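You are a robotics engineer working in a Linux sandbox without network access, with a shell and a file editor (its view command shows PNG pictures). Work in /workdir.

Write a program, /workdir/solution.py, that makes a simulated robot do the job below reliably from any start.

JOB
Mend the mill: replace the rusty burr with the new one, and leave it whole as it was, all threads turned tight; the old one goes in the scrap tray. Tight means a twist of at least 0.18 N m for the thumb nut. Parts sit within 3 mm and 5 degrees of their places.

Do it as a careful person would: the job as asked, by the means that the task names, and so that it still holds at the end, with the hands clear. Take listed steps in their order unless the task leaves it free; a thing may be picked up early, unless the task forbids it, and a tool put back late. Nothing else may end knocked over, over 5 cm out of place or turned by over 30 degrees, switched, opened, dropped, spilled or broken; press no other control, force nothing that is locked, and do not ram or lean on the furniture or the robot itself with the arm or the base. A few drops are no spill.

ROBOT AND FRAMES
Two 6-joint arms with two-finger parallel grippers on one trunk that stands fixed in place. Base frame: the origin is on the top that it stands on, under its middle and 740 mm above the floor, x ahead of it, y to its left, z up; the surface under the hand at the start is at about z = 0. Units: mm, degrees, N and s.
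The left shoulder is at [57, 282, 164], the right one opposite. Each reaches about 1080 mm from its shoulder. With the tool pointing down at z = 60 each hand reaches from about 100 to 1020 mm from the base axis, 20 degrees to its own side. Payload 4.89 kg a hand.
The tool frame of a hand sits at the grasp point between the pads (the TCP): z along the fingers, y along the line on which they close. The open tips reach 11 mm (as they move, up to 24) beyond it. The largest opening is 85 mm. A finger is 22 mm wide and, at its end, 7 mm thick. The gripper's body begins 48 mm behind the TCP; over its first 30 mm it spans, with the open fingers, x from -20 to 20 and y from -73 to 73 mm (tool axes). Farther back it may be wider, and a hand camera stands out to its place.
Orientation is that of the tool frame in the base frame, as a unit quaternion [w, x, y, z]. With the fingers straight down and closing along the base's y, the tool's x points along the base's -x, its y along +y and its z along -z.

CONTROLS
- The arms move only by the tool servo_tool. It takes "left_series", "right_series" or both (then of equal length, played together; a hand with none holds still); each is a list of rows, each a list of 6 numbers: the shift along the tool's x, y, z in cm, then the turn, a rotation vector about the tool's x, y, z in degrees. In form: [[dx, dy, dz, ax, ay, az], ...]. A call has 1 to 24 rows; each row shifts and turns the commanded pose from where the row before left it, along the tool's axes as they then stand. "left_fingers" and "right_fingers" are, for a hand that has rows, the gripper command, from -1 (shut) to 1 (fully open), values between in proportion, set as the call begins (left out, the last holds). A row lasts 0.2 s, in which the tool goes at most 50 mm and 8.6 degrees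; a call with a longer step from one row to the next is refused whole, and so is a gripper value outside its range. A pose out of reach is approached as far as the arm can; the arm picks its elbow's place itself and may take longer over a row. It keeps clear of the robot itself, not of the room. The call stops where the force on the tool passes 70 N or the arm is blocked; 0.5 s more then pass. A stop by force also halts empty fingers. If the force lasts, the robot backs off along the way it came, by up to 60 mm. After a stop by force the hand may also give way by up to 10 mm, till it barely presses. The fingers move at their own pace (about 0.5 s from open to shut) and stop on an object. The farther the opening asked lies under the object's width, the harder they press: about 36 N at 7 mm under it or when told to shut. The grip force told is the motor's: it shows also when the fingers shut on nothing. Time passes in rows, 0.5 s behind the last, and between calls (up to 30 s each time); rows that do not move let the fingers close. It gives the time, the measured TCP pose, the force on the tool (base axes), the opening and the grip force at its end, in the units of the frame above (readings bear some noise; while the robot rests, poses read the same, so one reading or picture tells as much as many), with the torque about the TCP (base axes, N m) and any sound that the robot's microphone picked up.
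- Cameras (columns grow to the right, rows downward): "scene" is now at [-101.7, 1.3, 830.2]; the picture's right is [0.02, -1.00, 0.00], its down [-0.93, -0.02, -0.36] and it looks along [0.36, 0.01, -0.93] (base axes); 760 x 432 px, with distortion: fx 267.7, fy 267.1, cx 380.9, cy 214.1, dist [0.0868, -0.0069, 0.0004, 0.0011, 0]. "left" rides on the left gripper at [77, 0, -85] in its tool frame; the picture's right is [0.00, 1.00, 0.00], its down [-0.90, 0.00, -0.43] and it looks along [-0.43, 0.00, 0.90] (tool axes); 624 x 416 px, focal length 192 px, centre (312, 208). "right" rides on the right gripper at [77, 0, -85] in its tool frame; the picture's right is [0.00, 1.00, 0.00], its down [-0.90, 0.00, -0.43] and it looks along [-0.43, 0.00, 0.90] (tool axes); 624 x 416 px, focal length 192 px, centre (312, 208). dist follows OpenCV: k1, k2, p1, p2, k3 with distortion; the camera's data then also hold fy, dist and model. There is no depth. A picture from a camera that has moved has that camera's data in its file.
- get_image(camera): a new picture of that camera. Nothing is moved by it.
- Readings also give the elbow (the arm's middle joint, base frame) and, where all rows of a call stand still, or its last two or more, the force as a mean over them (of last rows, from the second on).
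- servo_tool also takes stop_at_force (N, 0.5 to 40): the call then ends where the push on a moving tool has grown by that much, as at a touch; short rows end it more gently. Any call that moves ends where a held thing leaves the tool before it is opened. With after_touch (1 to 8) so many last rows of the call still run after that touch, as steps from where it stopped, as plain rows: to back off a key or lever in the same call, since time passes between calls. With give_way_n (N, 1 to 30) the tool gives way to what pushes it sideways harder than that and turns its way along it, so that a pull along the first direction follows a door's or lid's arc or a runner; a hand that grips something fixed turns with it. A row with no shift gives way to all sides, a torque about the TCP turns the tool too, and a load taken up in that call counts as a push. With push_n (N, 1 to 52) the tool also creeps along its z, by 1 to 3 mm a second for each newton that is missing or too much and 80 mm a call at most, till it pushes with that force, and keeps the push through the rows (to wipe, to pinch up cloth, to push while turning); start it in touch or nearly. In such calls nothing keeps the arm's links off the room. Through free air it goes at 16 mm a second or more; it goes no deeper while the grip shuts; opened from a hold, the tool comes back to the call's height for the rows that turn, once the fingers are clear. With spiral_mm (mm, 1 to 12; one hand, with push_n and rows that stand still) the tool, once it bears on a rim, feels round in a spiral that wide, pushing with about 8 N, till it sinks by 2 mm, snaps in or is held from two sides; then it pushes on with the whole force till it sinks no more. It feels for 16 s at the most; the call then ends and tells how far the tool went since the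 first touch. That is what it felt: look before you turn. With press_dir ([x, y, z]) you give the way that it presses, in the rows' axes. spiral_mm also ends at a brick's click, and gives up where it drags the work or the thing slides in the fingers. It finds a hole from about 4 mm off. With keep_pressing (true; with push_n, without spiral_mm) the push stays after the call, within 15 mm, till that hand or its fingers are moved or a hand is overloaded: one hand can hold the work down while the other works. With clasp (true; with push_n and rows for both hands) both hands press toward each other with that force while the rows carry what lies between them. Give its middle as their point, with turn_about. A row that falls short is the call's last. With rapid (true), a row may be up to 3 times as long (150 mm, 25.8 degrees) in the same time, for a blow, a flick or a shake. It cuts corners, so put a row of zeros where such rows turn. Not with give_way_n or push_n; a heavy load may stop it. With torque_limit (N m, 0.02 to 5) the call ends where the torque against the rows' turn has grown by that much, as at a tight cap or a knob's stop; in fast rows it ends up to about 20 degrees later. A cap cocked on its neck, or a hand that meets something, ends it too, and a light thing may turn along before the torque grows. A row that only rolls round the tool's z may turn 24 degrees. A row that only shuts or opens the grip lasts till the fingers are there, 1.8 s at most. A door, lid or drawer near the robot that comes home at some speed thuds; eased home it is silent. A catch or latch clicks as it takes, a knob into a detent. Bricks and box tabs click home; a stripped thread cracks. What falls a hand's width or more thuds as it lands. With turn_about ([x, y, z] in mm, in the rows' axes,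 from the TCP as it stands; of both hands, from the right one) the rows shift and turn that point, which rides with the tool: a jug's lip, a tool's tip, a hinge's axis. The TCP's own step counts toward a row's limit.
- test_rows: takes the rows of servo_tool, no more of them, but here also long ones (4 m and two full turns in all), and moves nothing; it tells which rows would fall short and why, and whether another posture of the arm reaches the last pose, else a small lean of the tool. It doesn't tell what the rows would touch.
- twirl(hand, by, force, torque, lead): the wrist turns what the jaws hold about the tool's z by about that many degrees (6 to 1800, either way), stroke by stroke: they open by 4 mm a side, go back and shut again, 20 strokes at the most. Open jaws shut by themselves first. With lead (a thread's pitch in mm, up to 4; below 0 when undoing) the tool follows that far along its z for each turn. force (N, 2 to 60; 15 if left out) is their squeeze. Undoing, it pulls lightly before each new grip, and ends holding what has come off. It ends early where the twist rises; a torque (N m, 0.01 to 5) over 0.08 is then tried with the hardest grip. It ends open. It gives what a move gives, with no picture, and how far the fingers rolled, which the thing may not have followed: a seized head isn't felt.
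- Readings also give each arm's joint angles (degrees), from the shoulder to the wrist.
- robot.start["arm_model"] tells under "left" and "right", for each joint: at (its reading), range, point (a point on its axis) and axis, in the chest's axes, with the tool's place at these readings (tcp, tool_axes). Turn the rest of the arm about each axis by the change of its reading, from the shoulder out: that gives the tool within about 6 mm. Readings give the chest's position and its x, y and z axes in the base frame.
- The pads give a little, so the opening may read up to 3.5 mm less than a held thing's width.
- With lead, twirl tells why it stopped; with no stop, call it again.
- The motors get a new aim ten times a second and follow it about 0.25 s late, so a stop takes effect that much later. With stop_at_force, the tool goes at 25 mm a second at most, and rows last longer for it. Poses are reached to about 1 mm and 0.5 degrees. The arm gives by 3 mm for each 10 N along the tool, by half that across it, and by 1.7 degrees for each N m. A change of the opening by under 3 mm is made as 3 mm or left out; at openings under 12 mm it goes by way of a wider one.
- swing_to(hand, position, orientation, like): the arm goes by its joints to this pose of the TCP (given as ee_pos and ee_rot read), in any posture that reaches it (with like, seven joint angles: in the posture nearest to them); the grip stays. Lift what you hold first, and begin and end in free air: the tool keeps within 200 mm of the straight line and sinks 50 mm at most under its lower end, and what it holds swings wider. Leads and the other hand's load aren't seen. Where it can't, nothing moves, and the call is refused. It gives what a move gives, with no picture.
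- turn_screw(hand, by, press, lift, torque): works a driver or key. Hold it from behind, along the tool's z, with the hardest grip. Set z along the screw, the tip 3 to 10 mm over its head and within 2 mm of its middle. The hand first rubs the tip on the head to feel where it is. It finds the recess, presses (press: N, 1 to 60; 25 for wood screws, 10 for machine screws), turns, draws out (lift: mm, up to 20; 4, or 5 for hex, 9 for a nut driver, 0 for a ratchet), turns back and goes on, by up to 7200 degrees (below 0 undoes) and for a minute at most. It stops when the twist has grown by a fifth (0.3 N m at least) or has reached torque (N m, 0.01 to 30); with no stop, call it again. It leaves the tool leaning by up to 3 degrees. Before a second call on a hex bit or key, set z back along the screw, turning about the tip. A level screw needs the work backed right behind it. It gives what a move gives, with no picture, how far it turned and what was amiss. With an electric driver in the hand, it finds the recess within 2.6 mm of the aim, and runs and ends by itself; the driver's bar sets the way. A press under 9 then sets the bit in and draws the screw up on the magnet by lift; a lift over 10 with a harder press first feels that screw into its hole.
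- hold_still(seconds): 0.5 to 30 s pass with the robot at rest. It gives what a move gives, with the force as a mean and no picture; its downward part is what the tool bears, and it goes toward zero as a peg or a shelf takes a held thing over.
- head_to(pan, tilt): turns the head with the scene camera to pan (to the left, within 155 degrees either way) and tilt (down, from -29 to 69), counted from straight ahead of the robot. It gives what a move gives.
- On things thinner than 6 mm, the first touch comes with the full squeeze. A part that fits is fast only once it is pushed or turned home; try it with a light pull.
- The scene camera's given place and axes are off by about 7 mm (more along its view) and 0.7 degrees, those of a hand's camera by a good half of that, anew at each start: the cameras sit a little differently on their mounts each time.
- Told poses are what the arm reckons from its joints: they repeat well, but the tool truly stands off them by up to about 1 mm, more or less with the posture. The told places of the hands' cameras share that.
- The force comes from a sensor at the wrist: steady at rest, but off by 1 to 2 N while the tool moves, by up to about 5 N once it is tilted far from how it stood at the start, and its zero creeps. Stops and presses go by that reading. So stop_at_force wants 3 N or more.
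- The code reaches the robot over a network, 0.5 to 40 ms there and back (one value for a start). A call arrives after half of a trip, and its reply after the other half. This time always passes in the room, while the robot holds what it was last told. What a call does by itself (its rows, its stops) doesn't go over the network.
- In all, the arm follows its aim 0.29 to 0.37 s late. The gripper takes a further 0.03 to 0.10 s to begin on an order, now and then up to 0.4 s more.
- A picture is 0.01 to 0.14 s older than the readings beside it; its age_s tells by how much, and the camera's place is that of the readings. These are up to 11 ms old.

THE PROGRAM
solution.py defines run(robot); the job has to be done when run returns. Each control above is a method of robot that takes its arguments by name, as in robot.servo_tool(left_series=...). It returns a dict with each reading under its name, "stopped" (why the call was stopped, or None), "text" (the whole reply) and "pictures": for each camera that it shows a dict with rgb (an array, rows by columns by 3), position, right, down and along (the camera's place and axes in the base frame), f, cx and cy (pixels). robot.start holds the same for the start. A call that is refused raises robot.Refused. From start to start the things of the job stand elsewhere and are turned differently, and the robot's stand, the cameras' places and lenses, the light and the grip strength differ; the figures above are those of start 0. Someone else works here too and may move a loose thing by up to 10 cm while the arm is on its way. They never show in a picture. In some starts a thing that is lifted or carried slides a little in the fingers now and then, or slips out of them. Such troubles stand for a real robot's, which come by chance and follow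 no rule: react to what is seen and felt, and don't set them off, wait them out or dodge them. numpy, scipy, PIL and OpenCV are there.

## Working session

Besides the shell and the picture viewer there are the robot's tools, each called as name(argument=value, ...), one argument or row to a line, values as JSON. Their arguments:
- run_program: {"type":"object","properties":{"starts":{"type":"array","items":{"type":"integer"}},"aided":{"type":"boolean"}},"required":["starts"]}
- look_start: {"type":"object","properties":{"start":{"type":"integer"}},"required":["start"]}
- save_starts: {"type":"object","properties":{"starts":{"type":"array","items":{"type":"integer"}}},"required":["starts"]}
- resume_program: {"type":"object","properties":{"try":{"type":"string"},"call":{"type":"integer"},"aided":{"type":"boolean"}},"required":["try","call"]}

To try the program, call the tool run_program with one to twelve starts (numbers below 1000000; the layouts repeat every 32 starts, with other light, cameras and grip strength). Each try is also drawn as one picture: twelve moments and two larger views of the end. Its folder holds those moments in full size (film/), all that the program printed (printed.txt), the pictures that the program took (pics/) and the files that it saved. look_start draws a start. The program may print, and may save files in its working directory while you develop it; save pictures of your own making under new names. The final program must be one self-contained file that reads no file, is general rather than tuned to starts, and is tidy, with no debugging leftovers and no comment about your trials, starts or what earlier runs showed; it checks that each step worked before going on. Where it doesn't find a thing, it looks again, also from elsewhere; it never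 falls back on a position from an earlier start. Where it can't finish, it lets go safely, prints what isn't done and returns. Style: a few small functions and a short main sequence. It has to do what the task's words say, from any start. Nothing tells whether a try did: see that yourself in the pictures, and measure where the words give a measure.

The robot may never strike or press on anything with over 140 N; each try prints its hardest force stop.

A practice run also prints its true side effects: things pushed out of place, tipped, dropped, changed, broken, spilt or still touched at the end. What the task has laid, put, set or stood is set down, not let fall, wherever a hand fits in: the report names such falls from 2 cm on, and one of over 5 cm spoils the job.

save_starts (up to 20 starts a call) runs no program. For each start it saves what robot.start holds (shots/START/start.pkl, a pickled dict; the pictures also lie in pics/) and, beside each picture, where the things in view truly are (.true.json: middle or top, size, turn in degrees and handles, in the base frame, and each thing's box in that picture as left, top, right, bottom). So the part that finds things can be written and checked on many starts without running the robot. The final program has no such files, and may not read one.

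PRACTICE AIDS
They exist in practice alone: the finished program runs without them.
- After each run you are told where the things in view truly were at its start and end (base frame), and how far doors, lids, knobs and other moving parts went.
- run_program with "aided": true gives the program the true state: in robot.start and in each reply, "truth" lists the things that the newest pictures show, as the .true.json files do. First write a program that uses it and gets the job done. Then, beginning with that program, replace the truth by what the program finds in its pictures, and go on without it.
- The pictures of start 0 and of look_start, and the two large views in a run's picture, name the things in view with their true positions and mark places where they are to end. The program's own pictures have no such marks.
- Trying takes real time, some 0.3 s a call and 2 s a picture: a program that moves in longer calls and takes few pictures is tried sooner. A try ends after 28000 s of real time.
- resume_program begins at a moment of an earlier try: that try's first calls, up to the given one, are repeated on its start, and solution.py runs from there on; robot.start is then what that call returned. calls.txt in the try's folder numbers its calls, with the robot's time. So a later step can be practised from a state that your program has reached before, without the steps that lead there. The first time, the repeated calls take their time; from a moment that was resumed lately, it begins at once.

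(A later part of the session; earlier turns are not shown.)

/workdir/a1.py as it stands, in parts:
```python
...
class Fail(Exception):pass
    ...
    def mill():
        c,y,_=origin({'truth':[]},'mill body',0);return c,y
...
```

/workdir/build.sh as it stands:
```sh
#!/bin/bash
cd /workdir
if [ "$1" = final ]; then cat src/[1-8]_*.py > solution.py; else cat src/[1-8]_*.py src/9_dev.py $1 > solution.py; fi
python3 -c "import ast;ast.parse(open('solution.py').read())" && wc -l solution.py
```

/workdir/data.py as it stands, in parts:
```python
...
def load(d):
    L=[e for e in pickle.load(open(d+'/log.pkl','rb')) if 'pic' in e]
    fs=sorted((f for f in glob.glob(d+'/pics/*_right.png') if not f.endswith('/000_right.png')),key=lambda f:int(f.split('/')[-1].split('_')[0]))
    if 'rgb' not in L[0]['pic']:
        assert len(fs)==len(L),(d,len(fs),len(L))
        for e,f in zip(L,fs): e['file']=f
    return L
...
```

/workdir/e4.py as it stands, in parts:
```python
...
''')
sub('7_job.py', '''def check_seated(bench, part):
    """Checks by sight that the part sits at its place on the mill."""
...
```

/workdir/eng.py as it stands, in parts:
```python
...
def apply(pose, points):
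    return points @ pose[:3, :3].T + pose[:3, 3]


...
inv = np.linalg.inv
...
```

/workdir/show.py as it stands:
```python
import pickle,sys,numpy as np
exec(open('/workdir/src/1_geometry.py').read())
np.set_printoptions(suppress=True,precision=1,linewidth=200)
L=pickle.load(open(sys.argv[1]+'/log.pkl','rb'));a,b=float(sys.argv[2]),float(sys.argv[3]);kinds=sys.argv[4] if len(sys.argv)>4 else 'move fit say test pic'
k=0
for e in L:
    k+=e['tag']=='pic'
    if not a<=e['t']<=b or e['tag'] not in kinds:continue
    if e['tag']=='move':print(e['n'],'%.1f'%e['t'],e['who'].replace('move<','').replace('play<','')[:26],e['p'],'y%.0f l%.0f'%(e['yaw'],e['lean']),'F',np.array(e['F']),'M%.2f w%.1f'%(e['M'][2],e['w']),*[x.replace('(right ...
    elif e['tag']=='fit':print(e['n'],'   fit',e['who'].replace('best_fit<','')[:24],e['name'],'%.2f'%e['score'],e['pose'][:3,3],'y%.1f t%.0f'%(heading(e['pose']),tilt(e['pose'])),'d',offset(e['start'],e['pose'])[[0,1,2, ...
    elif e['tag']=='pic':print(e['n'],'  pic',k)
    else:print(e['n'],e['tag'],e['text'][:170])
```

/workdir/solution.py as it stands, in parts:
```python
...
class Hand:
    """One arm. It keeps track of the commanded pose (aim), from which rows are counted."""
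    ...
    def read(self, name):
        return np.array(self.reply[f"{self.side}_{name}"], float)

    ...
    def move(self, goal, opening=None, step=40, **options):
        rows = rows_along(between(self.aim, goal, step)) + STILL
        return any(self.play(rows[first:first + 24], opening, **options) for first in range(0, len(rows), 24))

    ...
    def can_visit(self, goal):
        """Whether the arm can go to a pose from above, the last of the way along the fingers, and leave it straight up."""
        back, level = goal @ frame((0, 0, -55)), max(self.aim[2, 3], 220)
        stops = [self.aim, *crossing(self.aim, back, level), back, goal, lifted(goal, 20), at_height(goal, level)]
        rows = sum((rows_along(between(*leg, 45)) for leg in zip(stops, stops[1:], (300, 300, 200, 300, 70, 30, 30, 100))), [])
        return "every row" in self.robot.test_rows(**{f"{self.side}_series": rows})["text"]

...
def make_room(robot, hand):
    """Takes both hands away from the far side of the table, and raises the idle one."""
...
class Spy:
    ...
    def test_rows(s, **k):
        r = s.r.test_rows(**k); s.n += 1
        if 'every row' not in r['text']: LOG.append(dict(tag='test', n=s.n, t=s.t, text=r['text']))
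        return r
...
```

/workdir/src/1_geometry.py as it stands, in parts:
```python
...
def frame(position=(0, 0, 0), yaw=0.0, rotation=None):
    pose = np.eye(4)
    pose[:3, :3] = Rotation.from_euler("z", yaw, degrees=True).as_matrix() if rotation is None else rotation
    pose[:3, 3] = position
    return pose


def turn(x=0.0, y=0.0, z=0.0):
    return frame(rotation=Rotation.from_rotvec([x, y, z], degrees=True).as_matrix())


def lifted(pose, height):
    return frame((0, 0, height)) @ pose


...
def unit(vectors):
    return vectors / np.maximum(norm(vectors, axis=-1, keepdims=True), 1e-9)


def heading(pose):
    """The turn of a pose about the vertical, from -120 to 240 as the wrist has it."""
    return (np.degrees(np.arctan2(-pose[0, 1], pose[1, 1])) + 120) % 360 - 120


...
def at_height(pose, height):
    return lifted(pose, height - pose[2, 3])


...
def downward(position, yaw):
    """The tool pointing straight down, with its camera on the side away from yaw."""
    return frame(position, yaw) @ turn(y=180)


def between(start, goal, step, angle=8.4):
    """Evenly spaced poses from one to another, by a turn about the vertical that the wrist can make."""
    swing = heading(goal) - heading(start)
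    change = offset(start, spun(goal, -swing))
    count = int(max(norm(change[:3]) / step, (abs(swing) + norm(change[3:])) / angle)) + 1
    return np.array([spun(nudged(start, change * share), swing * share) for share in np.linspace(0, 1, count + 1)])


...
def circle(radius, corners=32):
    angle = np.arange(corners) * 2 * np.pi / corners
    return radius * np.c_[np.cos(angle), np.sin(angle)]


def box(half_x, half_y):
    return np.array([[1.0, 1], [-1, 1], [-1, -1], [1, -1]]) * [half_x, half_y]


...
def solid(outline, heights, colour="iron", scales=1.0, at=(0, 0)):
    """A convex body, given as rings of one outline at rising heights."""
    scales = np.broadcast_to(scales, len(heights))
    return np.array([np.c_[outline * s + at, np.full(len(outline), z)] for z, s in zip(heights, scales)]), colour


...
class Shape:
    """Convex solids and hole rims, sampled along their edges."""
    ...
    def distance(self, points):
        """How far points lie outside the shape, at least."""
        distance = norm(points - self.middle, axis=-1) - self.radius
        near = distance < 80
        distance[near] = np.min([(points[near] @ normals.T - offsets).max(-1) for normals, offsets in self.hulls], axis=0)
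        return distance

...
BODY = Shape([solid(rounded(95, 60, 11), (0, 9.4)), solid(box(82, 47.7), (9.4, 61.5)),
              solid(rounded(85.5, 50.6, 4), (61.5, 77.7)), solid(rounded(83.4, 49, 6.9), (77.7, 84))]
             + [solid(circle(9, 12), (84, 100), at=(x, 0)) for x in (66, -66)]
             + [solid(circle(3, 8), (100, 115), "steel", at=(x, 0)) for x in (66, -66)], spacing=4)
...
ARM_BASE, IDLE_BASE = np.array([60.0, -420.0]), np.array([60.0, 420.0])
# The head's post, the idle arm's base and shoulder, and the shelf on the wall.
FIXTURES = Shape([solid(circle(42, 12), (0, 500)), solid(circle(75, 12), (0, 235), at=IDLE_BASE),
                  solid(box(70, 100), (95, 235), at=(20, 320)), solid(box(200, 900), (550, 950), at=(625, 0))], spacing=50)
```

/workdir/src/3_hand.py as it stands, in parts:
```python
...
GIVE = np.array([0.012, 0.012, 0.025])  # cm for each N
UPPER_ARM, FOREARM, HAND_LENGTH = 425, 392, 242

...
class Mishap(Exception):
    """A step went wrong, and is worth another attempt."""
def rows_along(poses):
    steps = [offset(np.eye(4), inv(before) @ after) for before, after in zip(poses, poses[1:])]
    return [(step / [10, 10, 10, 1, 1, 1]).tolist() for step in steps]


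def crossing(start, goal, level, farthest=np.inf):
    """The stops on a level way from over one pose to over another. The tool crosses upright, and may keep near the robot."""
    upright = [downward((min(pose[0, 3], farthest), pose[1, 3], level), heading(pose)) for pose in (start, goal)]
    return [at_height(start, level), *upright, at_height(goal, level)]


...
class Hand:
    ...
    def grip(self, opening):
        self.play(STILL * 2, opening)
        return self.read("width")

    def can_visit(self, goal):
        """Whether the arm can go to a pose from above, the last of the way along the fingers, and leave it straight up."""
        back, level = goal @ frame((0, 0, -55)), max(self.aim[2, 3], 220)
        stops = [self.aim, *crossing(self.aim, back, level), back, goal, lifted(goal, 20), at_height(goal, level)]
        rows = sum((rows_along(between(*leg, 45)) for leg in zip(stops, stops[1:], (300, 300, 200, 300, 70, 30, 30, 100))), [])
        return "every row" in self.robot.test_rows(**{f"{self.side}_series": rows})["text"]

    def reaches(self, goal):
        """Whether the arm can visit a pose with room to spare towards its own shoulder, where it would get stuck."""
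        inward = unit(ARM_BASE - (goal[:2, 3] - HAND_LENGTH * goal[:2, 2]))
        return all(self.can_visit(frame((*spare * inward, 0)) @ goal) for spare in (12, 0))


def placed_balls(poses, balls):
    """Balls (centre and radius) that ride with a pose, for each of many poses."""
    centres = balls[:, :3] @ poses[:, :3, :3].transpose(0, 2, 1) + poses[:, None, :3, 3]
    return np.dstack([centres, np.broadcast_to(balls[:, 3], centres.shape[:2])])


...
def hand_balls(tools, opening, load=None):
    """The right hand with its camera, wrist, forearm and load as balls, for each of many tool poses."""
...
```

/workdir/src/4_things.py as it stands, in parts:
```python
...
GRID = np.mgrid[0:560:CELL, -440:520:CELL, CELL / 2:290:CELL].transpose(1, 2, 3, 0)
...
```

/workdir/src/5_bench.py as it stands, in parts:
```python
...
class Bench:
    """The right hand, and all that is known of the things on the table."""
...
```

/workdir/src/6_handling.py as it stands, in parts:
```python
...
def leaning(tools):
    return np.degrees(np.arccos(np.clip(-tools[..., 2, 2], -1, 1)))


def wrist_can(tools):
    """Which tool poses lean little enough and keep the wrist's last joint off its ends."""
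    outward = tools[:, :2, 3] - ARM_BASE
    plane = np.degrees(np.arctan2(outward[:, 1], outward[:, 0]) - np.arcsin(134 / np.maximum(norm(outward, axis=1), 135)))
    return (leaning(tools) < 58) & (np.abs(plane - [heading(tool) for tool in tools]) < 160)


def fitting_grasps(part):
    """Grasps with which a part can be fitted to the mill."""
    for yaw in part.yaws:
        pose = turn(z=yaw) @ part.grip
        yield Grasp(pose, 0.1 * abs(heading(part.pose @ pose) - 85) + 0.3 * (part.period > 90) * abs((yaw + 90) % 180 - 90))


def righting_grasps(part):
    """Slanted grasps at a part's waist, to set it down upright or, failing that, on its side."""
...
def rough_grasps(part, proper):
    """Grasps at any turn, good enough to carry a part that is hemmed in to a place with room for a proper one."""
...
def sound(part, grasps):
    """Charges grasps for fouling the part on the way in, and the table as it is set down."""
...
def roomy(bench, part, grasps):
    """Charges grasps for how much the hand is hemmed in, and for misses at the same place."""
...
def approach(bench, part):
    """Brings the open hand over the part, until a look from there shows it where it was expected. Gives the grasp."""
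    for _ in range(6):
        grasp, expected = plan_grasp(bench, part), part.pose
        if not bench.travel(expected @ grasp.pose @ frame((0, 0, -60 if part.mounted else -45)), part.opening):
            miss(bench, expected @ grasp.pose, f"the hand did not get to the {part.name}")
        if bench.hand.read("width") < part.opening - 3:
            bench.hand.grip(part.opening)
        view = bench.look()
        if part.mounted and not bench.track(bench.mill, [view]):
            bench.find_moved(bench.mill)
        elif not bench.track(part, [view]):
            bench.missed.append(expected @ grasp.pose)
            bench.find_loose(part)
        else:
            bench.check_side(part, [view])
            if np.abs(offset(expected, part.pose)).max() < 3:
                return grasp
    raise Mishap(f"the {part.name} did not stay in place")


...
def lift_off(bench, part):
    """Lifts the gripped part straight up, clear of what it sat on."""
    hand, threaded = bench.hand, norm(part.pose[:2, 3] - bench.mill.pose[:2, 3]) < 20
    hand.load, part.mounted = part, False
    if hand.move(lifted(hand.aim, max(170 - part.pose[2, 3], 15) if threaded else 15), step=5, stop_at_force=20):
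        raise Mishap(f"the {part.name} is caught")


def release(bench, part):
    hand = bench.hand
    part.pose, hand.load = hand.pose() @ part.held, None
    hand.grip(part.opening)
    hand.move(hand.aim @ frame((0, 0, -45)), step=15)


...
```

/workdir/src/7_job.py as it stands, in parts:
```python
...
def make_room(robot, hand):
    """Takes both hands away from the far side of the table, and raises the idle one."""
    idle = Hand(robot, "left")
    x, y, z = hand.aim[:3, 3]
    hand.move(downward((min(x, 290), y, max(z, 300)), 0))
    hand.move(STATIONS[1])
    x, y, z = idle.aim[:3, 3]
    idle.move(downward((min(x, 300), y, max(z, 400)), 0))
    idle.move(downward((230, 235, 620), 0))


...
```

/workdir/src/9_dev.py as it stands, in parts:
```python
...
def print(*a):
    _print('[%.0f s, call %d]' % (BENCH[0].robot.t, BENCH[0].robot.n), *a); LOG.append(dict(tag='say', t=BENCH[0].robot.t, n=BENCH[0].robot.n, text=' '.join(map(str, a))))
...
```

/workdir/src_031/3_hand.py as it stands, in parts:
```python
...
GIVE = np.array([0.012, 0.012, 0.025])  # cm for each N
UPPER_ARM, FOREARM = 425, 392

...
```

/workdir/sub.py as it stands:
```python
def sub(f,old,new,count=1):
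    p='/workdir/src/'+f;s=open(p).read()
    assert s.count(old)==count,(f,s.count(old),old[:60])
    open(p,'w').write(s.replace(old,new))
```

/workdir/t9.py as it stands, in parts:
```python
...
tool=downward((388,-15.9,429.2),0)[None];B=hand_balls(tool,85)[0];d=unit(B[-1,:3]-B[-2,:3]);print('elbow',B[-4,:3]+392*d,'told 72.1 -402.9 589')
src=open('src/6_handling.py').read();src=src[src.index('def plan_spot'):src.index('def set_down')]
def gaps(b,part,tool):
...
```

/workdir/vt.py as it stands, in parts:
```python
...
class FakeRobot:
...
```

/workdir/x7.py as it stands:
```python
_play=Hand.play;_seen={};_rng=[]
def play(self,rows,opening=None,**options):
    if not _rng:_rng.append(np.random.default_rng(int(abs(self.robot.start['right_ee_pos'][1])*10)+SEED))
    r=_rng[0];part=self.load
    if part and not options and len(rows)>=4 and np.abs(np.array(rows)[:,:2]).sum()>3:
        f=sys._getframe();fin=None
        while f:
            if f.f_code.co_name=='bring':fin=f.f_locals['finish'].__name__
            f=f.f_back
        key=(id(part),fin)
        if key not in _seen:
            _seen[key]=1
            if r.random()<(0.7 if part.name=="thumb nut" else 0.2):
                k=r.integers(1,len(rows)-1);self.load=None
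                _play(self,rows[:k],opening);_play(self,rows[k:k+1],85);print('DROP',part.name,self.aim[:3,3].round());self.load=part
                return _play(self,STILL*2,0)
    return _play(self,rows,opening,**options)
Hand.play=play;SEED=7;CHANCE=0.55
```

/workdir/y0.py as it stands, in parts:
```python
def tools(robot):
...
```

```bash
cd /workdir && cat > g1.py <<'EOF'
from vt import *
L=pickle.load(open('runs/063_start307/log.pkl','rb'));P=[e for e in L if e['tag']=='pic'];e=P[-1]
print([(t['name'],t['centre'],t['tilt']) for t in e['truth'] if 'nut' in t['name']])
b=Bench(FakeRobot(e))
for t,(_,pose) in zip(b.things,e['things']):t.pose=pose
b.space.field=np.full(GRID.shape[:3],100.)
nut=[n for n in b.nuts if n.pose is None][0]
nut.pose=[x for x in L if x['tag']=='fit'][-1]['pose']
proper=sound(nut, chain(fitting_grasps(nut), righting_grasps(nut)));rough=sound(nut,rough_grasps(nut,proper))
print(len(proper),len(rough))
for name,G in(('proper',proper),('rough',rough)):
    R=roomy(b,nut,G);print(name,len(R))
    for g in sorted(R,key=lambda g:g.cost)[:4]:
        T=nut.pose@g.pose;print('  %.0f'%g.cost,T[:3,3].round(),'yaw %.0f lean %.0f'%(heading(T),leaning(T)))
for yaw in range(-60,200,30):
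    T=downward((64.7,183.7,26),yaw);B=hand_balls(T[None],42)[0]
    d=FIXTURES.distance(B[:,:3])-B[:,3];d2=BODY.distance(apply(inv(b.mill.pose),B[:,:3]))-B[:,3]
    print(yaw,wrist_can(T[None]),'fix %.0f'%d.min(),B[d.argmin()].round(),'mill %.0f'%d2.min())
EOF
python3 g1.py
```

```text
[]
4812 247
proper 0
rough 0
-60 [ True] fix -54 [ 26. 250. 121.  28.] mill 1
-30 [ True] fix -30 [ -2. 222. 121.  28.] mill 17
0 [ True] fix -22 [ 65. 243. 100.  16.] mill 17
30 [ True] fix -22 [ 35. 235. 100.  16.] mill 4
60 [ True] fix -16 [ 65. 184. 268.  52.] mill -8
90 [ True] fix -16 [ 65. 184. 268.  52.] mill -8
120 [ True] fix -16 [ 65. 184. 268.  52.] mill 1
150 [ True] fix -16 [ 65. 184. 268.  52.] mill -4
180 [ True] fix -22 [ 65. 243. 100.  16.] mill 9
```

```bash
cd /workdir && cat > y4.py <<'EOF'
def run(robot):
    hand=Hand(robot,'right');make_room(robot,hand)
    hand.move(downward((200,60,300),90))
    idle=Hand(robot,'left');idle.reply=hand.reply;idle.aim=idle.pose()
    for place in ((230,235,620),(170,190,680),(120,170,700)):
        idle.move(downward(place,0));print(place,idle.read('joint angles'),idle.read('elbow'),idle.pose()[:3,3].round())
        for x in (20,65,110):
            out=[]
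            for yaw in (90,180):
                lo,hi=130,330
                for _ in range(5):
                    mid=(lo+hi)/2
                    if hand.can_visit(downward((x,mid,26),yaw)): lo=mid
                    else: hi=mid
                ys=np.arange(130,330,4);B=hand_balls(np.array([downward((x,y,26),yaw) for y in ys]),42)
                ok=ys[(FIXTURES.distance(B[...,:3])-B[...,3]).min(1)>-4]
                out.append((yaw,round(lo),'model',ok.max() if len(ok) else None))
            print('  x',x,out)
EOF
cat src/[1-8]_*.py y4.py > solution.py
```

```text
(no output)
```

run_program(
  starts=[307],
  aided=true,
)

```text
start 307: the program ran to its end; ended at 16 s after 98 calls; force stops 0; side effects: none; picture: runs/064_start307/film.png
truly, at the start (base frame, mm): mill body middle [181.0, 202.0, 58.0], turned -106.0 degrees; new burr middle [190.0, -38.0, 31.0], turned -84.0 degrees; cone shaft middle [181.0, 202.0, 113.0], turned -106.0 degrees; red hopper middle [181.0, 202.0, 121.0], turned -106.0 degrees; mill crank middle [171.0, 165.0, 164.0], turned -106.0 degrees; thumb nut middle [199.0, 266.0, 114.0], turned -106.0 degrees; thumb nut middle [164.0, 139.0, 114.0], turned -106.0 degrees; rusty burr middle [181.0, 202.0, 89.0], turned -106.0 degrees; scrap tray top [239.0, 403.0, 4.0], turned -78.0 degrees; leaflet middle [424.0, 177.0, 133.0], turned -93.0 degrees; scrap tray middle [239.0, 403.0, 14.0], turned -78.0 degrees
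truly, at the end (base frame, mm): mill body middle [181.0, 202.0, 58.0], turned -106.0 degrees; new burr middle [190.0, -38.0, 31.0], turned -84.0 degrees; cone shaft middle [181.0, 202.0, 113.0], turned -106.0 degrees; red hopper middle [181.0, 202.0, 121.0], turned -106.0 degrees; mill crank middle [171.0, 165.0, 164.0], turned -106.0 degrees; thumb nut middle [199.0, 266.0, 114.0], turned -106.0 degrees; thumb nut middle [164.0, 139.0, 114.0], turned -106.0 degrees; rusty burr middle [181.0, 202.0, 89.0], turned -106.0 degrees; scrap tray top [239.0, 403.0, 4.0], turned -78.0 degrees; maple block middle [190.0, -38.0, 10.0], turned -84.0 degrees; leaflet middle [424.0, 177.0, 133.0], turned -93.0 degrees
(230, 235, 620) [ 15.6 -19.5   0.   60.2  40.7  90.1  15.6] [-79.1 451.9 564.9] [230. 234. 620.]
  x 20 [(90, 130, 'model', None), (180, 130, 'model', None)]
  x 65 [(90, 149, 'model', None), (180, 130, 'model', None)]
  x 110 [(90, 180, 'model', np.int64(170)), (180, 168, 'model', np.int64(170))]
(170, 190, 680) [ 32.5 -10.6   0.   40.4  29.8  89.8  32.5] [ -9.8 456.1 582. ] [170. 190. 680.]
  x 20 [(90, 130, 'model', None), (180, 130, 'model', None)]
  x 65 [(90, 192, 'model', None), (180, 174, 'model', None)]
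  x 110 [(90, 218, 'model', np.int64(170)), (180, 236, 'model', np.int64(170))]
(120, 170, 700) [44.9 -6.2  0.  31.  24.9 89.8 44.9] [ 22.  447.9 586.8] [120. 170. 700.]
  x 20 [(90, 192, 'model', None), (180, 130, 'model', None)]
  x 65 [(90, 230, 'model', None), (180, 236, 'model', None)]
  x 110 [(90, 261, 'model', np.int64(170)), (180, 249, 'model', np.int64(170))]
```

```bash
cd /workdir && cat > e5.py <<'EOF'
from sub import sub
s=open('src/3_hand.py').read()
a=s.index('    def can_visit(self, goal):');b=s.index('def placed_balls')
s=s[:a]+'''    def can_pass(self, stops, steps):
        rows = sum((rows_along(between(*leg, 45)) for leg in zip([self.aim, *stops], stops, steps)), [])
        return "every row" in self.robot.test_rows(**{f"{self.side}_series": rows})["text"]

    def reaches(self, goal):
        """Whether the arm can go to a pose from above, the last of the way along the fingers, and leave it straight up."""
        back, level = goal @ frame((0, 0, -55)), max(self.aim[2, 3], 220)
        stops = [*crossing(self.aim, back, level), back, goal, lifted(goal, 20), at_height(goal, level)]
        return self.can_pass(stops, (300, 300, 200, 300, 70, 30, 30, 100))

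    def sidestep(self):
        """Moves a little aside, if the robot's own body is in the way up."""
        for shift in np.vstack([(0, 0), circle(6, 8), circle(12, 8), circle(24, 8)]):
            aside = frame((*shift, 0)) @ self.aim
            if self.can_pass([aside, lifted(aside, 20), at_height(aside, max(aside[2, 3] + 20, 220))], (40, 8, 25)):
                if shift.any():
                    self.move(frame((*4 * unit(shift), 0)) @ aside, step=5, stop_at_force=8)
                return

    def draw_back(self):
        self.move(self.aim @ frame((0, 0, -45)), step=15)
        self.sidestep()


'''+s[b:]
s=s.replace('UPPER_ARM, FOREARM, HAND_LENGTH = 425, 392, 242','UPPER_ARM, FOREARM = 425, 392').replace('HAND_LENGTH *','242 *')
open('src/3_hand.py','w').write(s)
sub('6_handling.py','''    hand.grip(part.opening)
    hand.move(hand.aim @ frame((0, 0, -45)), step=15)
''','''    hand.grip(part.opening)
    hand.draw_back()
''')
sub('6_handling.py','''        hand.move(hand.aim @ frame((0, 0, -45)), step=15)
''','''        hand.draw_back()
''')
sub('6_handling.py','''        raise Mishap(f"the {part.name} is caught")
''','''        raise Mishap(f"the {part.name} is caught")
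    hand.sidestep()
''')
sub('1_geometry.py','''FIXTURES = Shape([solid(circle(42, 12), (0, 500)), solid(circle(75, 12), (0, 235), at=IDLE_BASE),
                  solid(box(70, 100), (95, 235), at=(20, 320)), solid(box(200, 900), (550, 950), at=(625, 0))], spacing=50)
''','''FIXTURES = Shape([solid(circle(42, 12), (0, 500)), solid(circle(75, 12), (0, 235), at=IDLE_BASE),
                  solid(box(75, 100) @ turn(z=45)[:2, :2], (95, 235), at=IDLE_BASE - 71),
                  solid(box(200, 900), (550, 950), at=(625, 0))], spacing=50)
''')
sub('7_job.py','''and raises the idle one."""''','''and raises the idle one with its shoulder turned away."""''')
sub('7_job.py','idle.move(downward((230, 235, 620), 0))','idle.move(downward((120, 170, 700), 0))')
EOF
python3 e5.py && python3 g1.py | head -12 && python3 - <<'EOF'
exec(open('/workdir/src/1_geometry.py').read())
print((box(75,100)@turn(z=45)[:2,:2]+IDLE_BASE-71).round())
print(FIXTURES.distance(np.array([[-38,322,163.],[-70,290,163],[65,230,163],[110,261,163],[20,192,163]])))
EOF
cat > y5.py <<'EOF'
def run(robot):
    hand, truth, say = tools(robot)
    say('before'); hand.sidestep(); say('after'); hand.move(at_height(hand.aim, 200)); say('up')
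EOF
cat src/[1-8]_*.py y0.py y5.py > solution.py
```

```text
[]
4812 247
proper 0
rough 44
  52 [ 70. 184.  27.] yaw 0 lean 0
  52 [ 70. 185.  27.] yaw 15 lean 0
  52 [ 62. 188.  27.] yaw 120 lean 0
  52 [ 61. 187.  27.] yaw 135 lean 0
-60 [ True] fix -7 [ 26. 250. 121.  28.] mill 1
-30 [ True] fix -7 [ -2. 222. 121.  28.] mill 17
0 [ True] fix 2 [ 42.  86. 268.  52.] mill 17
30 [ True] fix 2 [ 42.  86. 268.  52.] mill 4
[[ 113.  367.]
 [   7.  473.]
 [-135.  331.]
 [ -29.  225.]]
[-61.81623382 -16.56139982  62.88582233  72.78531727  57.93607486]
```

resume_program(
  try="059_start217",
  call=311,
)

```text
start 217: the program ran to its end; ended at 649 s after 5 calls; force stops 0; side effects: mill nut1 is still touched; picture: runs/065_start217/film.png
truly, at the start (base frame, mm): mill body middle [214.0, 100.0, 58.0], turned -107.0 degrees; new burr middle [286.0, -83.0, 31.0], turned -107.0 degrees; cone shaft middle [214.0, 100.0, 113.0], turned -107.0 degrees; red hopper middle [214.0, 100.0, 121.0], turned -107.0 degrees; mill crank middle [203.0, 63.0, 164.0], turned -107.0 degrees; thumb nut middle [234.0, 163.0, 114.0], turned -107.0 degrees; thumb nut middle [195.0, 37.0, 114.0], turned -107.0 degrees; rusty burr middle [214.0, 100.0, 89.0], turned -107.0 degrees; scrap tray top [231.0, 362.0, 4.0], turned -54.0 degrees; leaflet middle [486.0, 85.0, 133.0], turned -87.0 degrees; scrap tray middle [231.0, 362.0, 14.0], turned -54.0 degrees
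truly, at the end (base frame, mm): mill body middle [214.0, 100.0, 58.0], turned -107.0 degrees; new burr middle [214.0, 100.0, 89.0], turned -107.0 degrees; cone shaft middle [214.0, 100.0, 113.0], turned -107.0 degrees; red hopper middle [214.0, 99.0, 121.0], turned -108.0 degrees; mill crank middle [316.0, 226.0, 18.0], turned -60.0 degrees; thumb nut middle [331.0, -196.0, 10.0], turned 116.0 degrees; thumb nut middle [244.0, -168.0, 189.0], turned -118.0 degrees; rusty burr middle [239.0, 370.0, 15.0], turned -144.0 degrees; scrap tray top [231.0, 363.0, 4.0], turned -54.0 degrees; maple block middle [286.0, -83.0, 10.0], turned -107.0 degrees; hinge pin middle [282.0, -337.0, 21.0], turned -90.0 degrees; pin rest middle [285.0, -365.0, 11.0], turned -90.0 degrees; hinge pin middle [282.0, -393.0, 21.0], turned -90.0 degrees; red knob middle [197.0, -410.0, 18.0], turned 90.0 degrees; tall upright middle [225.0, -485.0, 55.0], turned -90.0 degrees; tall upright middle [300.0, -485.0, 55.0], turned -90.0 degrees
645.8 [ 220.2 -172.5   31.2] y170.8 F [-1.2 -1.3  1.4] Mz 0.22 w 25.5 g 31.7 before
647.4 [ 227.4 -165.1   31.8] y170.9 F [-1.3 -1.3  1.8] Mz 0.23 w 25.5 g 31.8 after
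649.3 [ 227.7 -165.4  200.2] y170.9 F [-1.  -1.1  0.7] Mz 0.19 w 25.5 g 31.2 up
```

resume_program(
  try="063_start302",
  call=495,
)

```text
start 302: the program ran to its end; ended at 985 s after 4 calls; force stops 0; side effects: mill nut0 is still touched; mill nut1 was dropped, not set down; mill hopper was dropped, not set down; mill nut0 was dropped, not set down; picture: runs/066_start302/film.png
truly, at the start (base frame, mm): mill body middle [258.0, 77.0, 58.0], turned -84.0 degrees; new burr middle [237.0, -152.0, 31.0], turned -117.0 degrees; cone shaft middle [258.0, 77.0, 113.0], turned -84.0 degrees; red hopper middle [258.0, 77.0, 121.0], turned -84.0 degrees; mill crank middle [262.0, 38.0, 164.0], turned -84.0 degrees; thumb nut middle [250.0, 143.0, 114.0], turned -84.0 degrees; thumb nut middle [265.0, 12.0, 114.0], turned -84.0 degrees; rusty burr middle [258.0, 77.0, 89.0], turned -84.0 degrees; scrap tray top [227.0, 271.0, 4.0], turned -78.0 degrees; leaflet middle [479.0, 30.0, 133.0], turned -89.0 degrees; scrap tray middle [227.0, 271.0, 14.0], turned -78.0 degrees
truly, at the end (base frame, mm): mill body middle [257.0, 77.0, 58.0], turned -84.0 degrees; new burr middle [257.0, 77.0, 89.0], turned -175.0 degrees; cone shaft middle [257.0, 77.0, 113.0], turned -84.0 degrees; red hopper middle [257.0, 77.0, 121.0], turned -84.0 degrees; mill crank middle [107.0, 136.0, 18.0], turned 180.0 degrees; thumb nut middle [75.0, 2.0, 186.0], turned 164.0 degrees; thumb nut middle [265.0, 11.0, 114.0], turned -92.0 degrees; rusty burr middle [217.0, 290.0, 15.0], turned 19.0 degrees; scrap tray top [224.0, 293.0, 4.0], turned -70.0 degrees; maple block middle [237.0, -152.0, 10.0], turned -117.0 degrees; scrap tray middle [224.0,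 293.0, 14.0], turned -70.0 degrees; leaflet middle [480.0, 30.0, 133.0], turned -89.0 degrees
981.4 [71.2  0.5 39.2] y165.1 F [ 0.5  0.3 -0.7] Mz 0.01 w 27.6 g 42.7 before
983.0 [81.4  0.2 38.8] y165.1 F [-0.2  0.1 -0.4] Mz -0.01 w 27.6 g 43.0 after
984.9 [8.150e+01 1.000e-01 1.998e+02] y165.1 F [ 0.  -0.2 -0.8] Mz -0.04 w 19.9 g 42.4 up
```

```bash
cd /workdir && ./build.sh final && cp solution.py final_067.py && rm -rf src_067 && cp -r src src_067 && ./build.sh x7.py
```

```text
1534 solution.py
1597 solution.py
```

run_program(
  starts=[302,307,308,309,310,311],
  aided=true,
)

```text
start 302: the program ran to its end; ended at 1574 s after 862 calls; force stops 0; side effects: none; picture: runs/067_start302/film.png
truly, at the start (base frame, mm): mill body middle [258.0, 77.0, 58.0], turned -84.0 degrees; new burr middle [237.0, -152.0, 31.0], turned -117.0 degrees; cone shaft middle [258.0, 77.0, 113.0], turned -84.0 degrees; red hopper middle [258.0, 77.0, 121.0], turned -84.0 degrees; mill crank middle [262.0, 38.0, 164.0], turned -84.0 degrees; thumb nut middle [250.0, 143.0, 114.0], turned -84.0 degrees; thumb nut middle [265.0, 12.0, 114.0], turned -84.0 degrees; rusty burr middle [258.0, 77.0, 89.0], turned -84.0 degrees; scrap tray top [227.0, 271.0, 4.0], turned -78.0 degrees; leaflet middle [479.0, 30.0, 133.0], turned -89.0 degrees; scrap tray middle [227.0, 271.0, 14.0], turned -78.0 degrees
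truly, at the end (base frame, mm): mill body middle [258.0, 77.0, 58.0], turned -83.0 degrees; new burr middle [258.0, 77.0, 89.0], turned -174.0 degrees; cone shaft middle [258.0, 77.0, 113.0], turned -83.0 degrees; red hopper middle [258.0, 77.0, 121.0], turned -83.0 degrees; mill crank middle [121.0, 164.0, 18.0], turned -60.0 degrees; thumb nut middle [345.0, -241.0, 10.0], turned 132.0 degrees; thumb nut middle [354.0, -186.0, 10.0], turned 103.0 degrees; rusty burr middle [217.0, 269.0, 15.0], turned 14.0 degrees; scrap tray top [228.0, 272.0, 4.0], turned -77.0 degrees; maple block middle [237.0, -152.0, 10.0], turned -117.0 degrees; leaflet middle [480.0, 30.0, 133.0], turned -89.0 degrees; hinge pin middle [282.0, -387.0, 21.0], turned -90.0 degrees; pin rest middle [285.0, -415.0, 11.0], turned -90.0 degrees; hinge pin middle [282.0, -443.0, 21.0], turned -90.0 degrees; red knob middle [197.0, -460.0, 18.0], turned 90.0 degrees; tall upright middle [300.0, -535.0, 55.0], turned -90.0 degrees
[271 s, call 139] DROP thumb nut [282. 244. 162.]
[273 s, call 140] Trying again: the thumb nut slipped out of the fingers.
[374 s, call 200] Trying again: the fingers met something on their way to the thumb nut.
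[649 s, call 390] DROP thumb nut [318. -78. 162.]
[651 s, call 391] Trying again: the thumb nut slipped out of the fingers.
[752 s, call 444] Trying again: the thumb nut did not stay in place.
[862 s, call 501] Trying again: the thumb nut did not stay in place.
[968 s, call 557] Trying again: the thumb nut did not stay in place.
[1080 s, call 613] Trying again: the thumb nut did not stay in place.
[1192 s, call 669] Trying again: the thumb nut did not stay in place.
[1303 s, call 725] Trying again: the thumb nut did not stay in place.
[1409 s, call 780] Trying again: the thumb nut did not stay in place.
[1517 s, call 835] Trying again: the thumb nut did not stay in place.
[1554 s, call 858] Stopped: the thumb nut could not be handled. Not done: tightening a thumb nut, tightening a thumb nut, squaring the shaft, fitting the crank, leaving the tray in its place.

start 307: the program ran to its end; ended at 1096 s after 509 calls; force stops 0; side effects: mill nut0 on the floor; picture: runs/067_start307/film.png
truly, at the start (base frame, mm): mill body middle [181.0, 202.0, 58.0], turned -106.0 degrees; new burr middle [190.0, -38.0, 31.0], turned -84.0 degrees; cone shaft middle [181.0, 202.0, 113.0], turned -106.0 degrees; red hopper middle [181.0, 202.0, 121.0], turned -106.0 degrees; mill crank middle [171.0, 165.0, 164.0], turned -106.0 degrees; thumb nut middle [199.0, 266.0, 114.0], turned -106.0 degrees; thumb nut middle [164.0, 139.0, 114.0], turned -106.0 degrees; rusty burr middle [181.0, 202.0, 89.0], turned -106.0 degrees; scrap tray top [239.0, 403.0, 4.0], turned -78.0 degrees; leaflet middle [424.0, 177.0, 133.0], turned -93.0 degrees; scrap tray middle [239.0, 403.0, 14.0], turned -78.0 degrees
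truly, at the end (base frame, mm): mill body middle [181.0, 202.0, 58.0], turned -106.0 degrees; new burr middle [190.0, -38.0, 31.0], turned -84.0 degrees; cone shaft middle [181.0, 202.0, 113.0], turned -106.0 degrees; red hopper middle [181.0, 202.0, 121.0], turned -106.0 degrees; mill crank middle [225.0, 61.0, 18.0], turned -179.0 degrees; thumb nut middle [-1135.0, -711.0, -727.0], turned 54.0 degrees; thumb nut middle [150.0, -149.0, 10.0], turned 145.0 degrees; rusty burr middle [181.0, 202.0, 89.0], turned -106.0 degrees; scrap tray top [239.0, 403.0, 4.0], turned -78.0 degrees; maple block middle [190.0, -38.0, 10.0], turned -84.0 degrees; hinge pin middle [282.0, -287.0, 21.0], turned -90.0 degrees; pin rest middle [285.0, -315.0, 11.0], turned -90.0 degrees; hinge pin middle [282.0, -343.0, 21.0], turned -90.0 degrees; red knob middle [197.0, -360.0, 18.0], turned 90.0 degrees; leaflet middle [424.0, 177.0, 133.0], turned -93.0 degrees; tall upright middle [225.0, -435.0, 55.0], turned -90.0 degrees
[158 s, call 85] DROP thumb nut [135.  32. 162.]
[159 s, call 86] Trying again: the thumb nut slipped out of the fingers.
[444 s, call 268] DROP thumb nut [126.   1. 212.]
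[445 s, call 269] Trying again: the thumb nut slipped out of the fingers.
[720 s, call 374] Trying again: the fingers missed the thumb nut.
[1078 s, call 505] Stopped: the thumb nut was not found. Not done: taking off a thumb nut, taking off the hopper, putting the rusty burr in the scrap tray, fitting the new burr, fitting the hopper, tightening a thumb nut, tightening a thumb nut, squaring the shaft, fitting the crank, leaving the tray in its place.

start 308: the program ran to its end; ended at 1868 s after 1032 calls; force stops 0; side effects: mill nut1 was dropped, not set down; mill nut0 was dropped, not set down; mill crank was dropped, not set down; picture: runs/067_start308/film.png
truly, at the start (base frame, mm): mill body middle [138.0, 86.0, 58.0], turned -82.0 degrees; new burr middle [199.0, -154.0, 31.0], turned -110.0 degrees; cone shaft middle [138.0, 85.0, 113.0], turned -82.0 degrees; red hopper middle [138.0, 86.0, 121.0], turned -82.0 degrees; mill crank middle [144.0, 47.0, 164.0], turned -82.0 degrees; thumb nut middle [129.0, 151.0, 114.0], turned -82.0 degrees; thumb nut middle [148.0, 20.0, 114.0], turned -82.0 degrees; rusty burr middle [138.0, 86.0, 89.0], turned -82.0 degrees; scrap tray top [207.0, 303.0, 4.0], turned -108.0 degrees; yellow pot lid middle [524.0, 456.0, 590.0], turned 90.0 degrees; bamboo tray middle [600.0, 410.0, 585.0], turned 0.0 degrees; leaflet middle [420.0, 42.0, 133.0], turned -89.0 degrees; grey drying tray middle [600.0, -230.0, 589.0], turned 0.0 degrees; scrap tray middle [207.0, 303.0, 14.0], turned -108.0 degrees
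truly, at the end (base frame, mm): mill body middle [140.0, 77.0, 58.0], turned -77.0 degrees; new burr middle [140.0, 77.0, 89.0], turned -167.0 degrees; cone shaft middle [140.0, 77.0, 113.0], turned -78.0 degrees; red hopper middle [140.0, 77.0, 121.0], turned -77.0 degrees; mill crank middle [148.0, 39.0, 164.0], turned -78.0 degrees; thumb nut middle [125.0, 142.0, 114.0], turned -127.0 degrees; rusty burr middle [199.0, 306.0, 15.0], turned -18.0 degrees; scrap tray top [206.0, 304.0, 4.0], turned -108.0 degrees; leaflet middle [420.0, 42.0, 133.0], turned -89.0 degrees; scrap tray middle [206.0, 304.0, 14.0], turned -108.0 degrees; maple block middle [199.0, -155.0, 10.0], turned -109.0 degrees
[62 s, call 33] DROP crank [206.   8. 206.]
[63 s, call 34] Trying again: the crank slipped out of the fingers.
[270 s, call 143] DROP thumb nut [207. -22. 162.]
[271 s, call 144] Trying again: the thumb nut slipped out of the fingers.
[466 s, call 254] DROP thumb nut [192. 164. 162.]
[468 s, call 255] Trying again: the thumb nut slipped out of the fingers.
[743 s, call 445] DROP thumb nut [217. -76. 162.]
[745 s, call 446] Trying again: the thumb nut slipped out of the fingers.
[992 s, call 592] DROP thumb nut [ 250. -239.  212.]
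[993 s, call 593] Trying again: the thumb nut slipped out of the fingers.
[1476 s, call 826] Trying again: the thumb nut does not get tight.
[1866 s, call 1031] The mill is mended.

start 309: the program ran to its end; ended at 1570 s after 910 calls; force stops 0; side effects: none; picture: runs/067_start309/film.png
truly, at the start (base frame, mm): mill body middle [140.0, 88.0, 58.0], turned -77.0 degrees; new burr middle [197.0, -124.0, 31.0], turned -109.0 degrees; cone shaft middle [140.0, 88.0, 113.0], turned -77.0 degrees; red hopper middle [140.0, 88.0, 121.0], turned -77.0 degrees; mill crank middle [148.0, 50.0, 164.0], turned -77.0 degrees; thumb nut middle [125.0, 152.0, 114.0], turned -77.0 degrees; thumb nut middle [155.0, 24.0, 114.0], turned -77.0 degrees; rusty burr middle [140.0, 88.0, 89.0], turned -77.0 degrees; scrap tray top [216.0, 309.0, 4.0], turned -90.0 degrees; leaflet middle [387.0, -12.0, 133.0], turned -91.0 degrees; scrap tray middle [216.0, 309.0, 14.0], turned -90.0 degrees
truly, at the end (base frame, mm): 
[58 s, call 32] DROP crank [122.  10. 205.]
[60 s, call 33] Trying again: the crank slipped out of the fingers.
[378 s, call 211] DROP thumb nut [140. 160. 162.]
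[380 s, call 212] Trying again: the thumb nut slipped out of the fingers.
[612 s, call 370] Trying again: the rusty burr slipped out of the fingers.
[679 s, call 402] Trying again: the rusty burr slipped out of the fingers.
[828 s, call 492] DROP hopper [115. 200. 291.]
[830 s, call 493] Trying again: the hopper slipped out of the fingers.
[916 s, call 542] Trying again: the hopper did not stay where it was put.
[1002 s, call 592] Trying again: the hopper did not stay where it was put.
[1084 s, call 642] Trying again: the hopper did not stay where it was put.
[1168 s, call 692] Trying again: the hopper did not stay where it was put.
[1250 s, call 741] Trying again: the hopper did not stay where it was put.
[1333 s, call 790] Trying again: the hopper did not stay where it was put.
[1409 s, call 833] Trying again: the hopper slipped out of the fingers.
[1497 s, call 880] Trying again: the hopper did not stay where it was put.
[1536 s, call 906] Stopped: the hopper could not be handled. Not done: fitting the hopper, tightening a thumb nut, tightening a thumb nut, squaring the shaft, fitting the crank, leaving the tray in its place.

start 310: the program ran to its end; ended at 1446 s after 841 calls; force stops 0; side effects: mill burr was dropped, not set down; mill nut0 was dropped, not set down; mill nut1 was dropped, not set down; picture: runs/067_start310/film.png
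truly, at the start (base frame, mm): mill body middle [175.0, 51.0, 58.0], turned -76.0 degrees; new burr middle [202.0, -154.0, 31.0], turned -115.0 degrees; cone shaft middle [175.0, 50.0, 113.0], turned -76.0 degrees; red hopper middle [175.0, 51.0, 121.0], turned -76.0 degrees; mill crank middle [184.0, 13.0, 164.0], turned -76.0 degrees; thumb nut middle [159.0, 115.0, 114.0], turned -76.0 degrees; thumb nut middle [190.0, -14.0, 114.0], turned -76.0 degrees; rusty burr middle [175.0, 51.0, 89.0], turned -76.0 degrees; scrap tray top [245.0, 276.0, 4.0], turned -102.0 degrees; leaflet middle [474.0, 17.0, 133.0], turned -83.0 degrees; maple block middle [202.0, -154.0, 10.0], turned -115.0 degrees; scrap tray middle [245.0, 276.0, 14.0], turned -102.0 degrees
truly, at the end (base frame, mm): mill body middle [174.0, 50.0, 58.0], turned -76.0 degrees; new burr middle [174.0, 50.0, 89.0], turned -165.0 degrees; cone shaft middle [174.0, 50.0, 113.0], turned -74.0 degrees; red hopper middle [174.0, 50.0, 121.0], turned -76.0 degrees; mill crank middle [184.0, 12.0, 164.0], turned -74.0 degrees; thumb nut middle [158.0, 114.0, 114.0], turned -44.0 degrees; thumb nut middle [190.0, -14.0, 114.0], turned 7.0 degrees; rusty burr middle [235.0, 276.0, 15.0], turned -11.0 degrees; scrap tray top [245.0, 276.0, 4.0], turned -102.0 degrees; maple block middle [200.0, -154.0, 10.0], turned -111.0 degrees; leaflet middle [474.0, 17.0, 133.0], turned -83.0 degrees; scrap tray middle [245.0, 276.0, 14.0], turned -102.0 degrees
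[263 s, call 139] DROP thumb nut [119. 197. 162.]
[265 s, call 140] Trying again: the thumb nut slipped out of the fingers.
[367 s, call 199] Trying again: the fingers met something on their way to the thumb nut.
[563 s, call 334] DROP new burr [ 213. -159.  225.]
[564 s, call 335] Trying again: the new burr slipped out of the fingers.
[714 s, call 421] DROP thumb nut [191. -15. 162.]
[716 s, call 422] Trying again: the thumb nut slipped out of the fingers.
[838 s, call 481] Trying again: the thumb nut did not stay in place.
[1102 s, call 632] DROP thumb nut [ 267. -121.  212.]
[1103 s, call 633] Trying again: the thumb nut slipped out of the fingers.
[1443 s, call 840] The mill is mended.

start 311: the program ran to its end; ended at 917 s after 527 calls; force stops 0; side effects: none; picture: runs/067_start311/film.png
truly, at the start (base frame, mm): mill body middle [250.0, 30.0, 58.0], turned -101.0 degrees; new burr middle [196.0, -198.0, 31.0], turned -100.0 degrees; cone shaft middle [250.0, 29.0, 113.0], turned -101.0 degrees; red hopper middle [250.0, 30.0, 121.0], turned -101.0 degrees; mill crank middle [243.0, -9.0, 164.0], turned -101.0 degrees; thumb nut middle [263.0, 94.0, 114.0], turned -101.0 degrees; thumb nut middle [237.0, -35.0, 114.0], turned -101.0 degrees; rusty burr middle [250.0, 30.0, 89.0], turned -101.0 degrees; scrap tray top [192.0, 250.0, 4.0], turned -81.0 degrees; leaflet middle [456.0, -18.0, 133.0], turned -93.0 degrees; scrap tray middle [192.0, 250.0, 14.0], turned -81.0 degrees
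truly, at the end (base frame, mm): mill body middle [249.0, 30.0, 58.0], turned -101.0 degrees; new burr middle [249.0, 29.0, 89.0], turned 169.0 degrees; cone shaft middle [249.0, 30.0, 113.0], turned -99.0 degrees; red hopper middle [249.0, 30.0, 121.0], turned -101.0 degrees; mill crank middle [243.0, -8.0, 164.0], turned -99.0 degrees; thumb nut middle [262.0, 95.0, 114.0], turned 93.0 degrees; thumb nut middle [237.0, -35.0, 114.0], turned 164.0 degrees; rusty burr middle [185.0, 249.0, 15.0], turned 8.0 degrees; scrap tray top [192.0, 250.0, 4.0], turned -81.0 degrees; leaflet middle [456.0, -18.0, 133.0], turned -93.0 degrees; scrap tray middle [192.0, 250.0, 14.0], turned -81.0 degrees; maple block middle [196.0, -198.0, 10.0], turned -100.0 degrees
[263 s, call 141] DROP thumb nut [226.  98. 172.]
[265 s, call 142] Trying again: the thumb nut slipped out of the fingers.
[914 s, call 526] The mill is mended.
```

```bash
cd /workdir && python3 show.py runs/067_start302 650 755 "fit say" | grep -v look_arou | cut -c1-150 | head -24; python3 - <<'EOF'
import pickle
L=pickle.load(open('/workdir/runs/067_start302/log.pkl','rb'))
for e in L:
    if e['tag']=='pic' and 400<e['n']<444: print(e['n'],e['p'].round(),[(t['centre'],t['tilt'],t['yaw']) for t in e['truth'] if t['name']=='thumb nut'])
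EOF
```

```text
391 say Trying again: the thumb nut slipped out of the fingers.
402    fit sightings<find_loose<bri thumb nut 0.03 [317.8 -77.9 132.9] y224.0 t1 d [0.2 0.1 0.6 0. ]
411    fit fit_lying<sightings<find thumb nut 0.65 [ 354.2 -185.9   20. ] y179.9 t180 d [ 0.   0.1 20.   0. ]
418    fit fit_near<track<approach thumb nut 0.55 [ 354.  -186.8   20. ] y-50.0 t180 d [-0.1 -0.9  0.   0.2]
418    fit fit_near<check_side<appr thumb nut 0.65 [ 352.4 -186.    -0. ] y-49.7 t0 d [-1.6  0.8 -0.   0.3]
423    fit fit_near<track<approach thumb nut 0.41 [ 352.2 -187.8   -0. ] y-49.6 t0 d [-0.2 -1.8 -0.   0.1]
423    fit fit_near<check_side<appr thumb nut 0.60 [ 353.9 -185.7   20. ] y-49.5 t180 d [ 1.7  2.1 -0.   0.1]
428    fit fit_near<track<approach thumb nut 0.56 [ 353.9 -186.6   20. ] y-49.5 t180 d [ 0.  -0.9  0.   0.1]
428    fit fit_near<check_side<appr thumb nut 0.64 [ 352.3 -185.6   -0. ] y-49.4 t0 d [-1.6  1.  -0.   0.1]
433    fit fit_near<track<approach thumb nut 0.42 [ 352.1 -187.5   -0. ] y-49.4 t0 d [-0.3 -1.9 -0.   0. ]
433    fit fit_near<check_side<appr thumb nut 0.60 [ 353.9 -185.8   20. ] y-49.6 t180 d [ 1.8  1.7 -0.  -0.2]
439    fit fit_near<track<approach thumb nut 0.60 [ 354.2 -185.4   20. ] y-49.8 t180 d [ 0.3  0.4  0.  -0.2]
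439    fit fit_near<check_side<appr thumb nut 0.67 [ 352.3 -185.2   -0. ] y-49.6 t0 d [-1.9  0.2  0.   0.1]
444    fit fit_near<track<approach thumb nut 0.42 [ 352.6 -187.6   -0. ] y-49.5 t0 d [ 0.3 -2.4 -0.   0.1]
444    fit fit_near<check_side<appr thumb nut 0.64 [ 354.2 -185.7   20. ] y-49.4 t180 d [ 1.6  1.9 -0.   0.2]
444 say Trying again: the thumb nut did not stay in place.
402 [318. -78. 221.] [([345.0, -241.0, 10.0], 0, 132.0), ([354.0, -186.0, 10.0], 180, 103.0)]
405 [ 303. -184.   91.] [([345.0, -241.0, 10.0], 0, 132.0), ([354.0, -186.0, 10.0], 180, 103.0)]
409 [ 352. -184.   92.] [([345.0, -241.0, 10.0], 0, 132.0), ([354.0, -186.0, 10.0], 180, 103.0)]
411 [ 327. -184.   92.] [([345.0, -241.0, 10.0], 0, 132.0), ([354.0, -186.0, 10.0], 180, 103.0)]
418 [ 313. -172.   57.] [([345.0, -241.0, 10.0], 0, 132.0), ([354.0, -186.0, 10.0], 180, 103.0)]
423 [ 352. -186.   74.] [([345.0, -241.0, 10.0], 0, 132.0), ([354.0, -186.0, 10.0], 180, 103.0)]
428 [ 311. -176.   57.] [([345.0, -241.0, 10.0], 0, 132.0), ([354.0, -186.0, 10.0], 180, 103.0)]
433 [ 353. -186.   74.] [([345.0, -241.0, 10.0], 0, 132.0), ([354.0, -186.0, 10.0], 180, 103.0)]
439 [ 312. -172.   57.] [([345.0, -241.0, 10.0], 0, 132.0), ([354.0, -186.0, 10.0], 180, 103.0)]
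```

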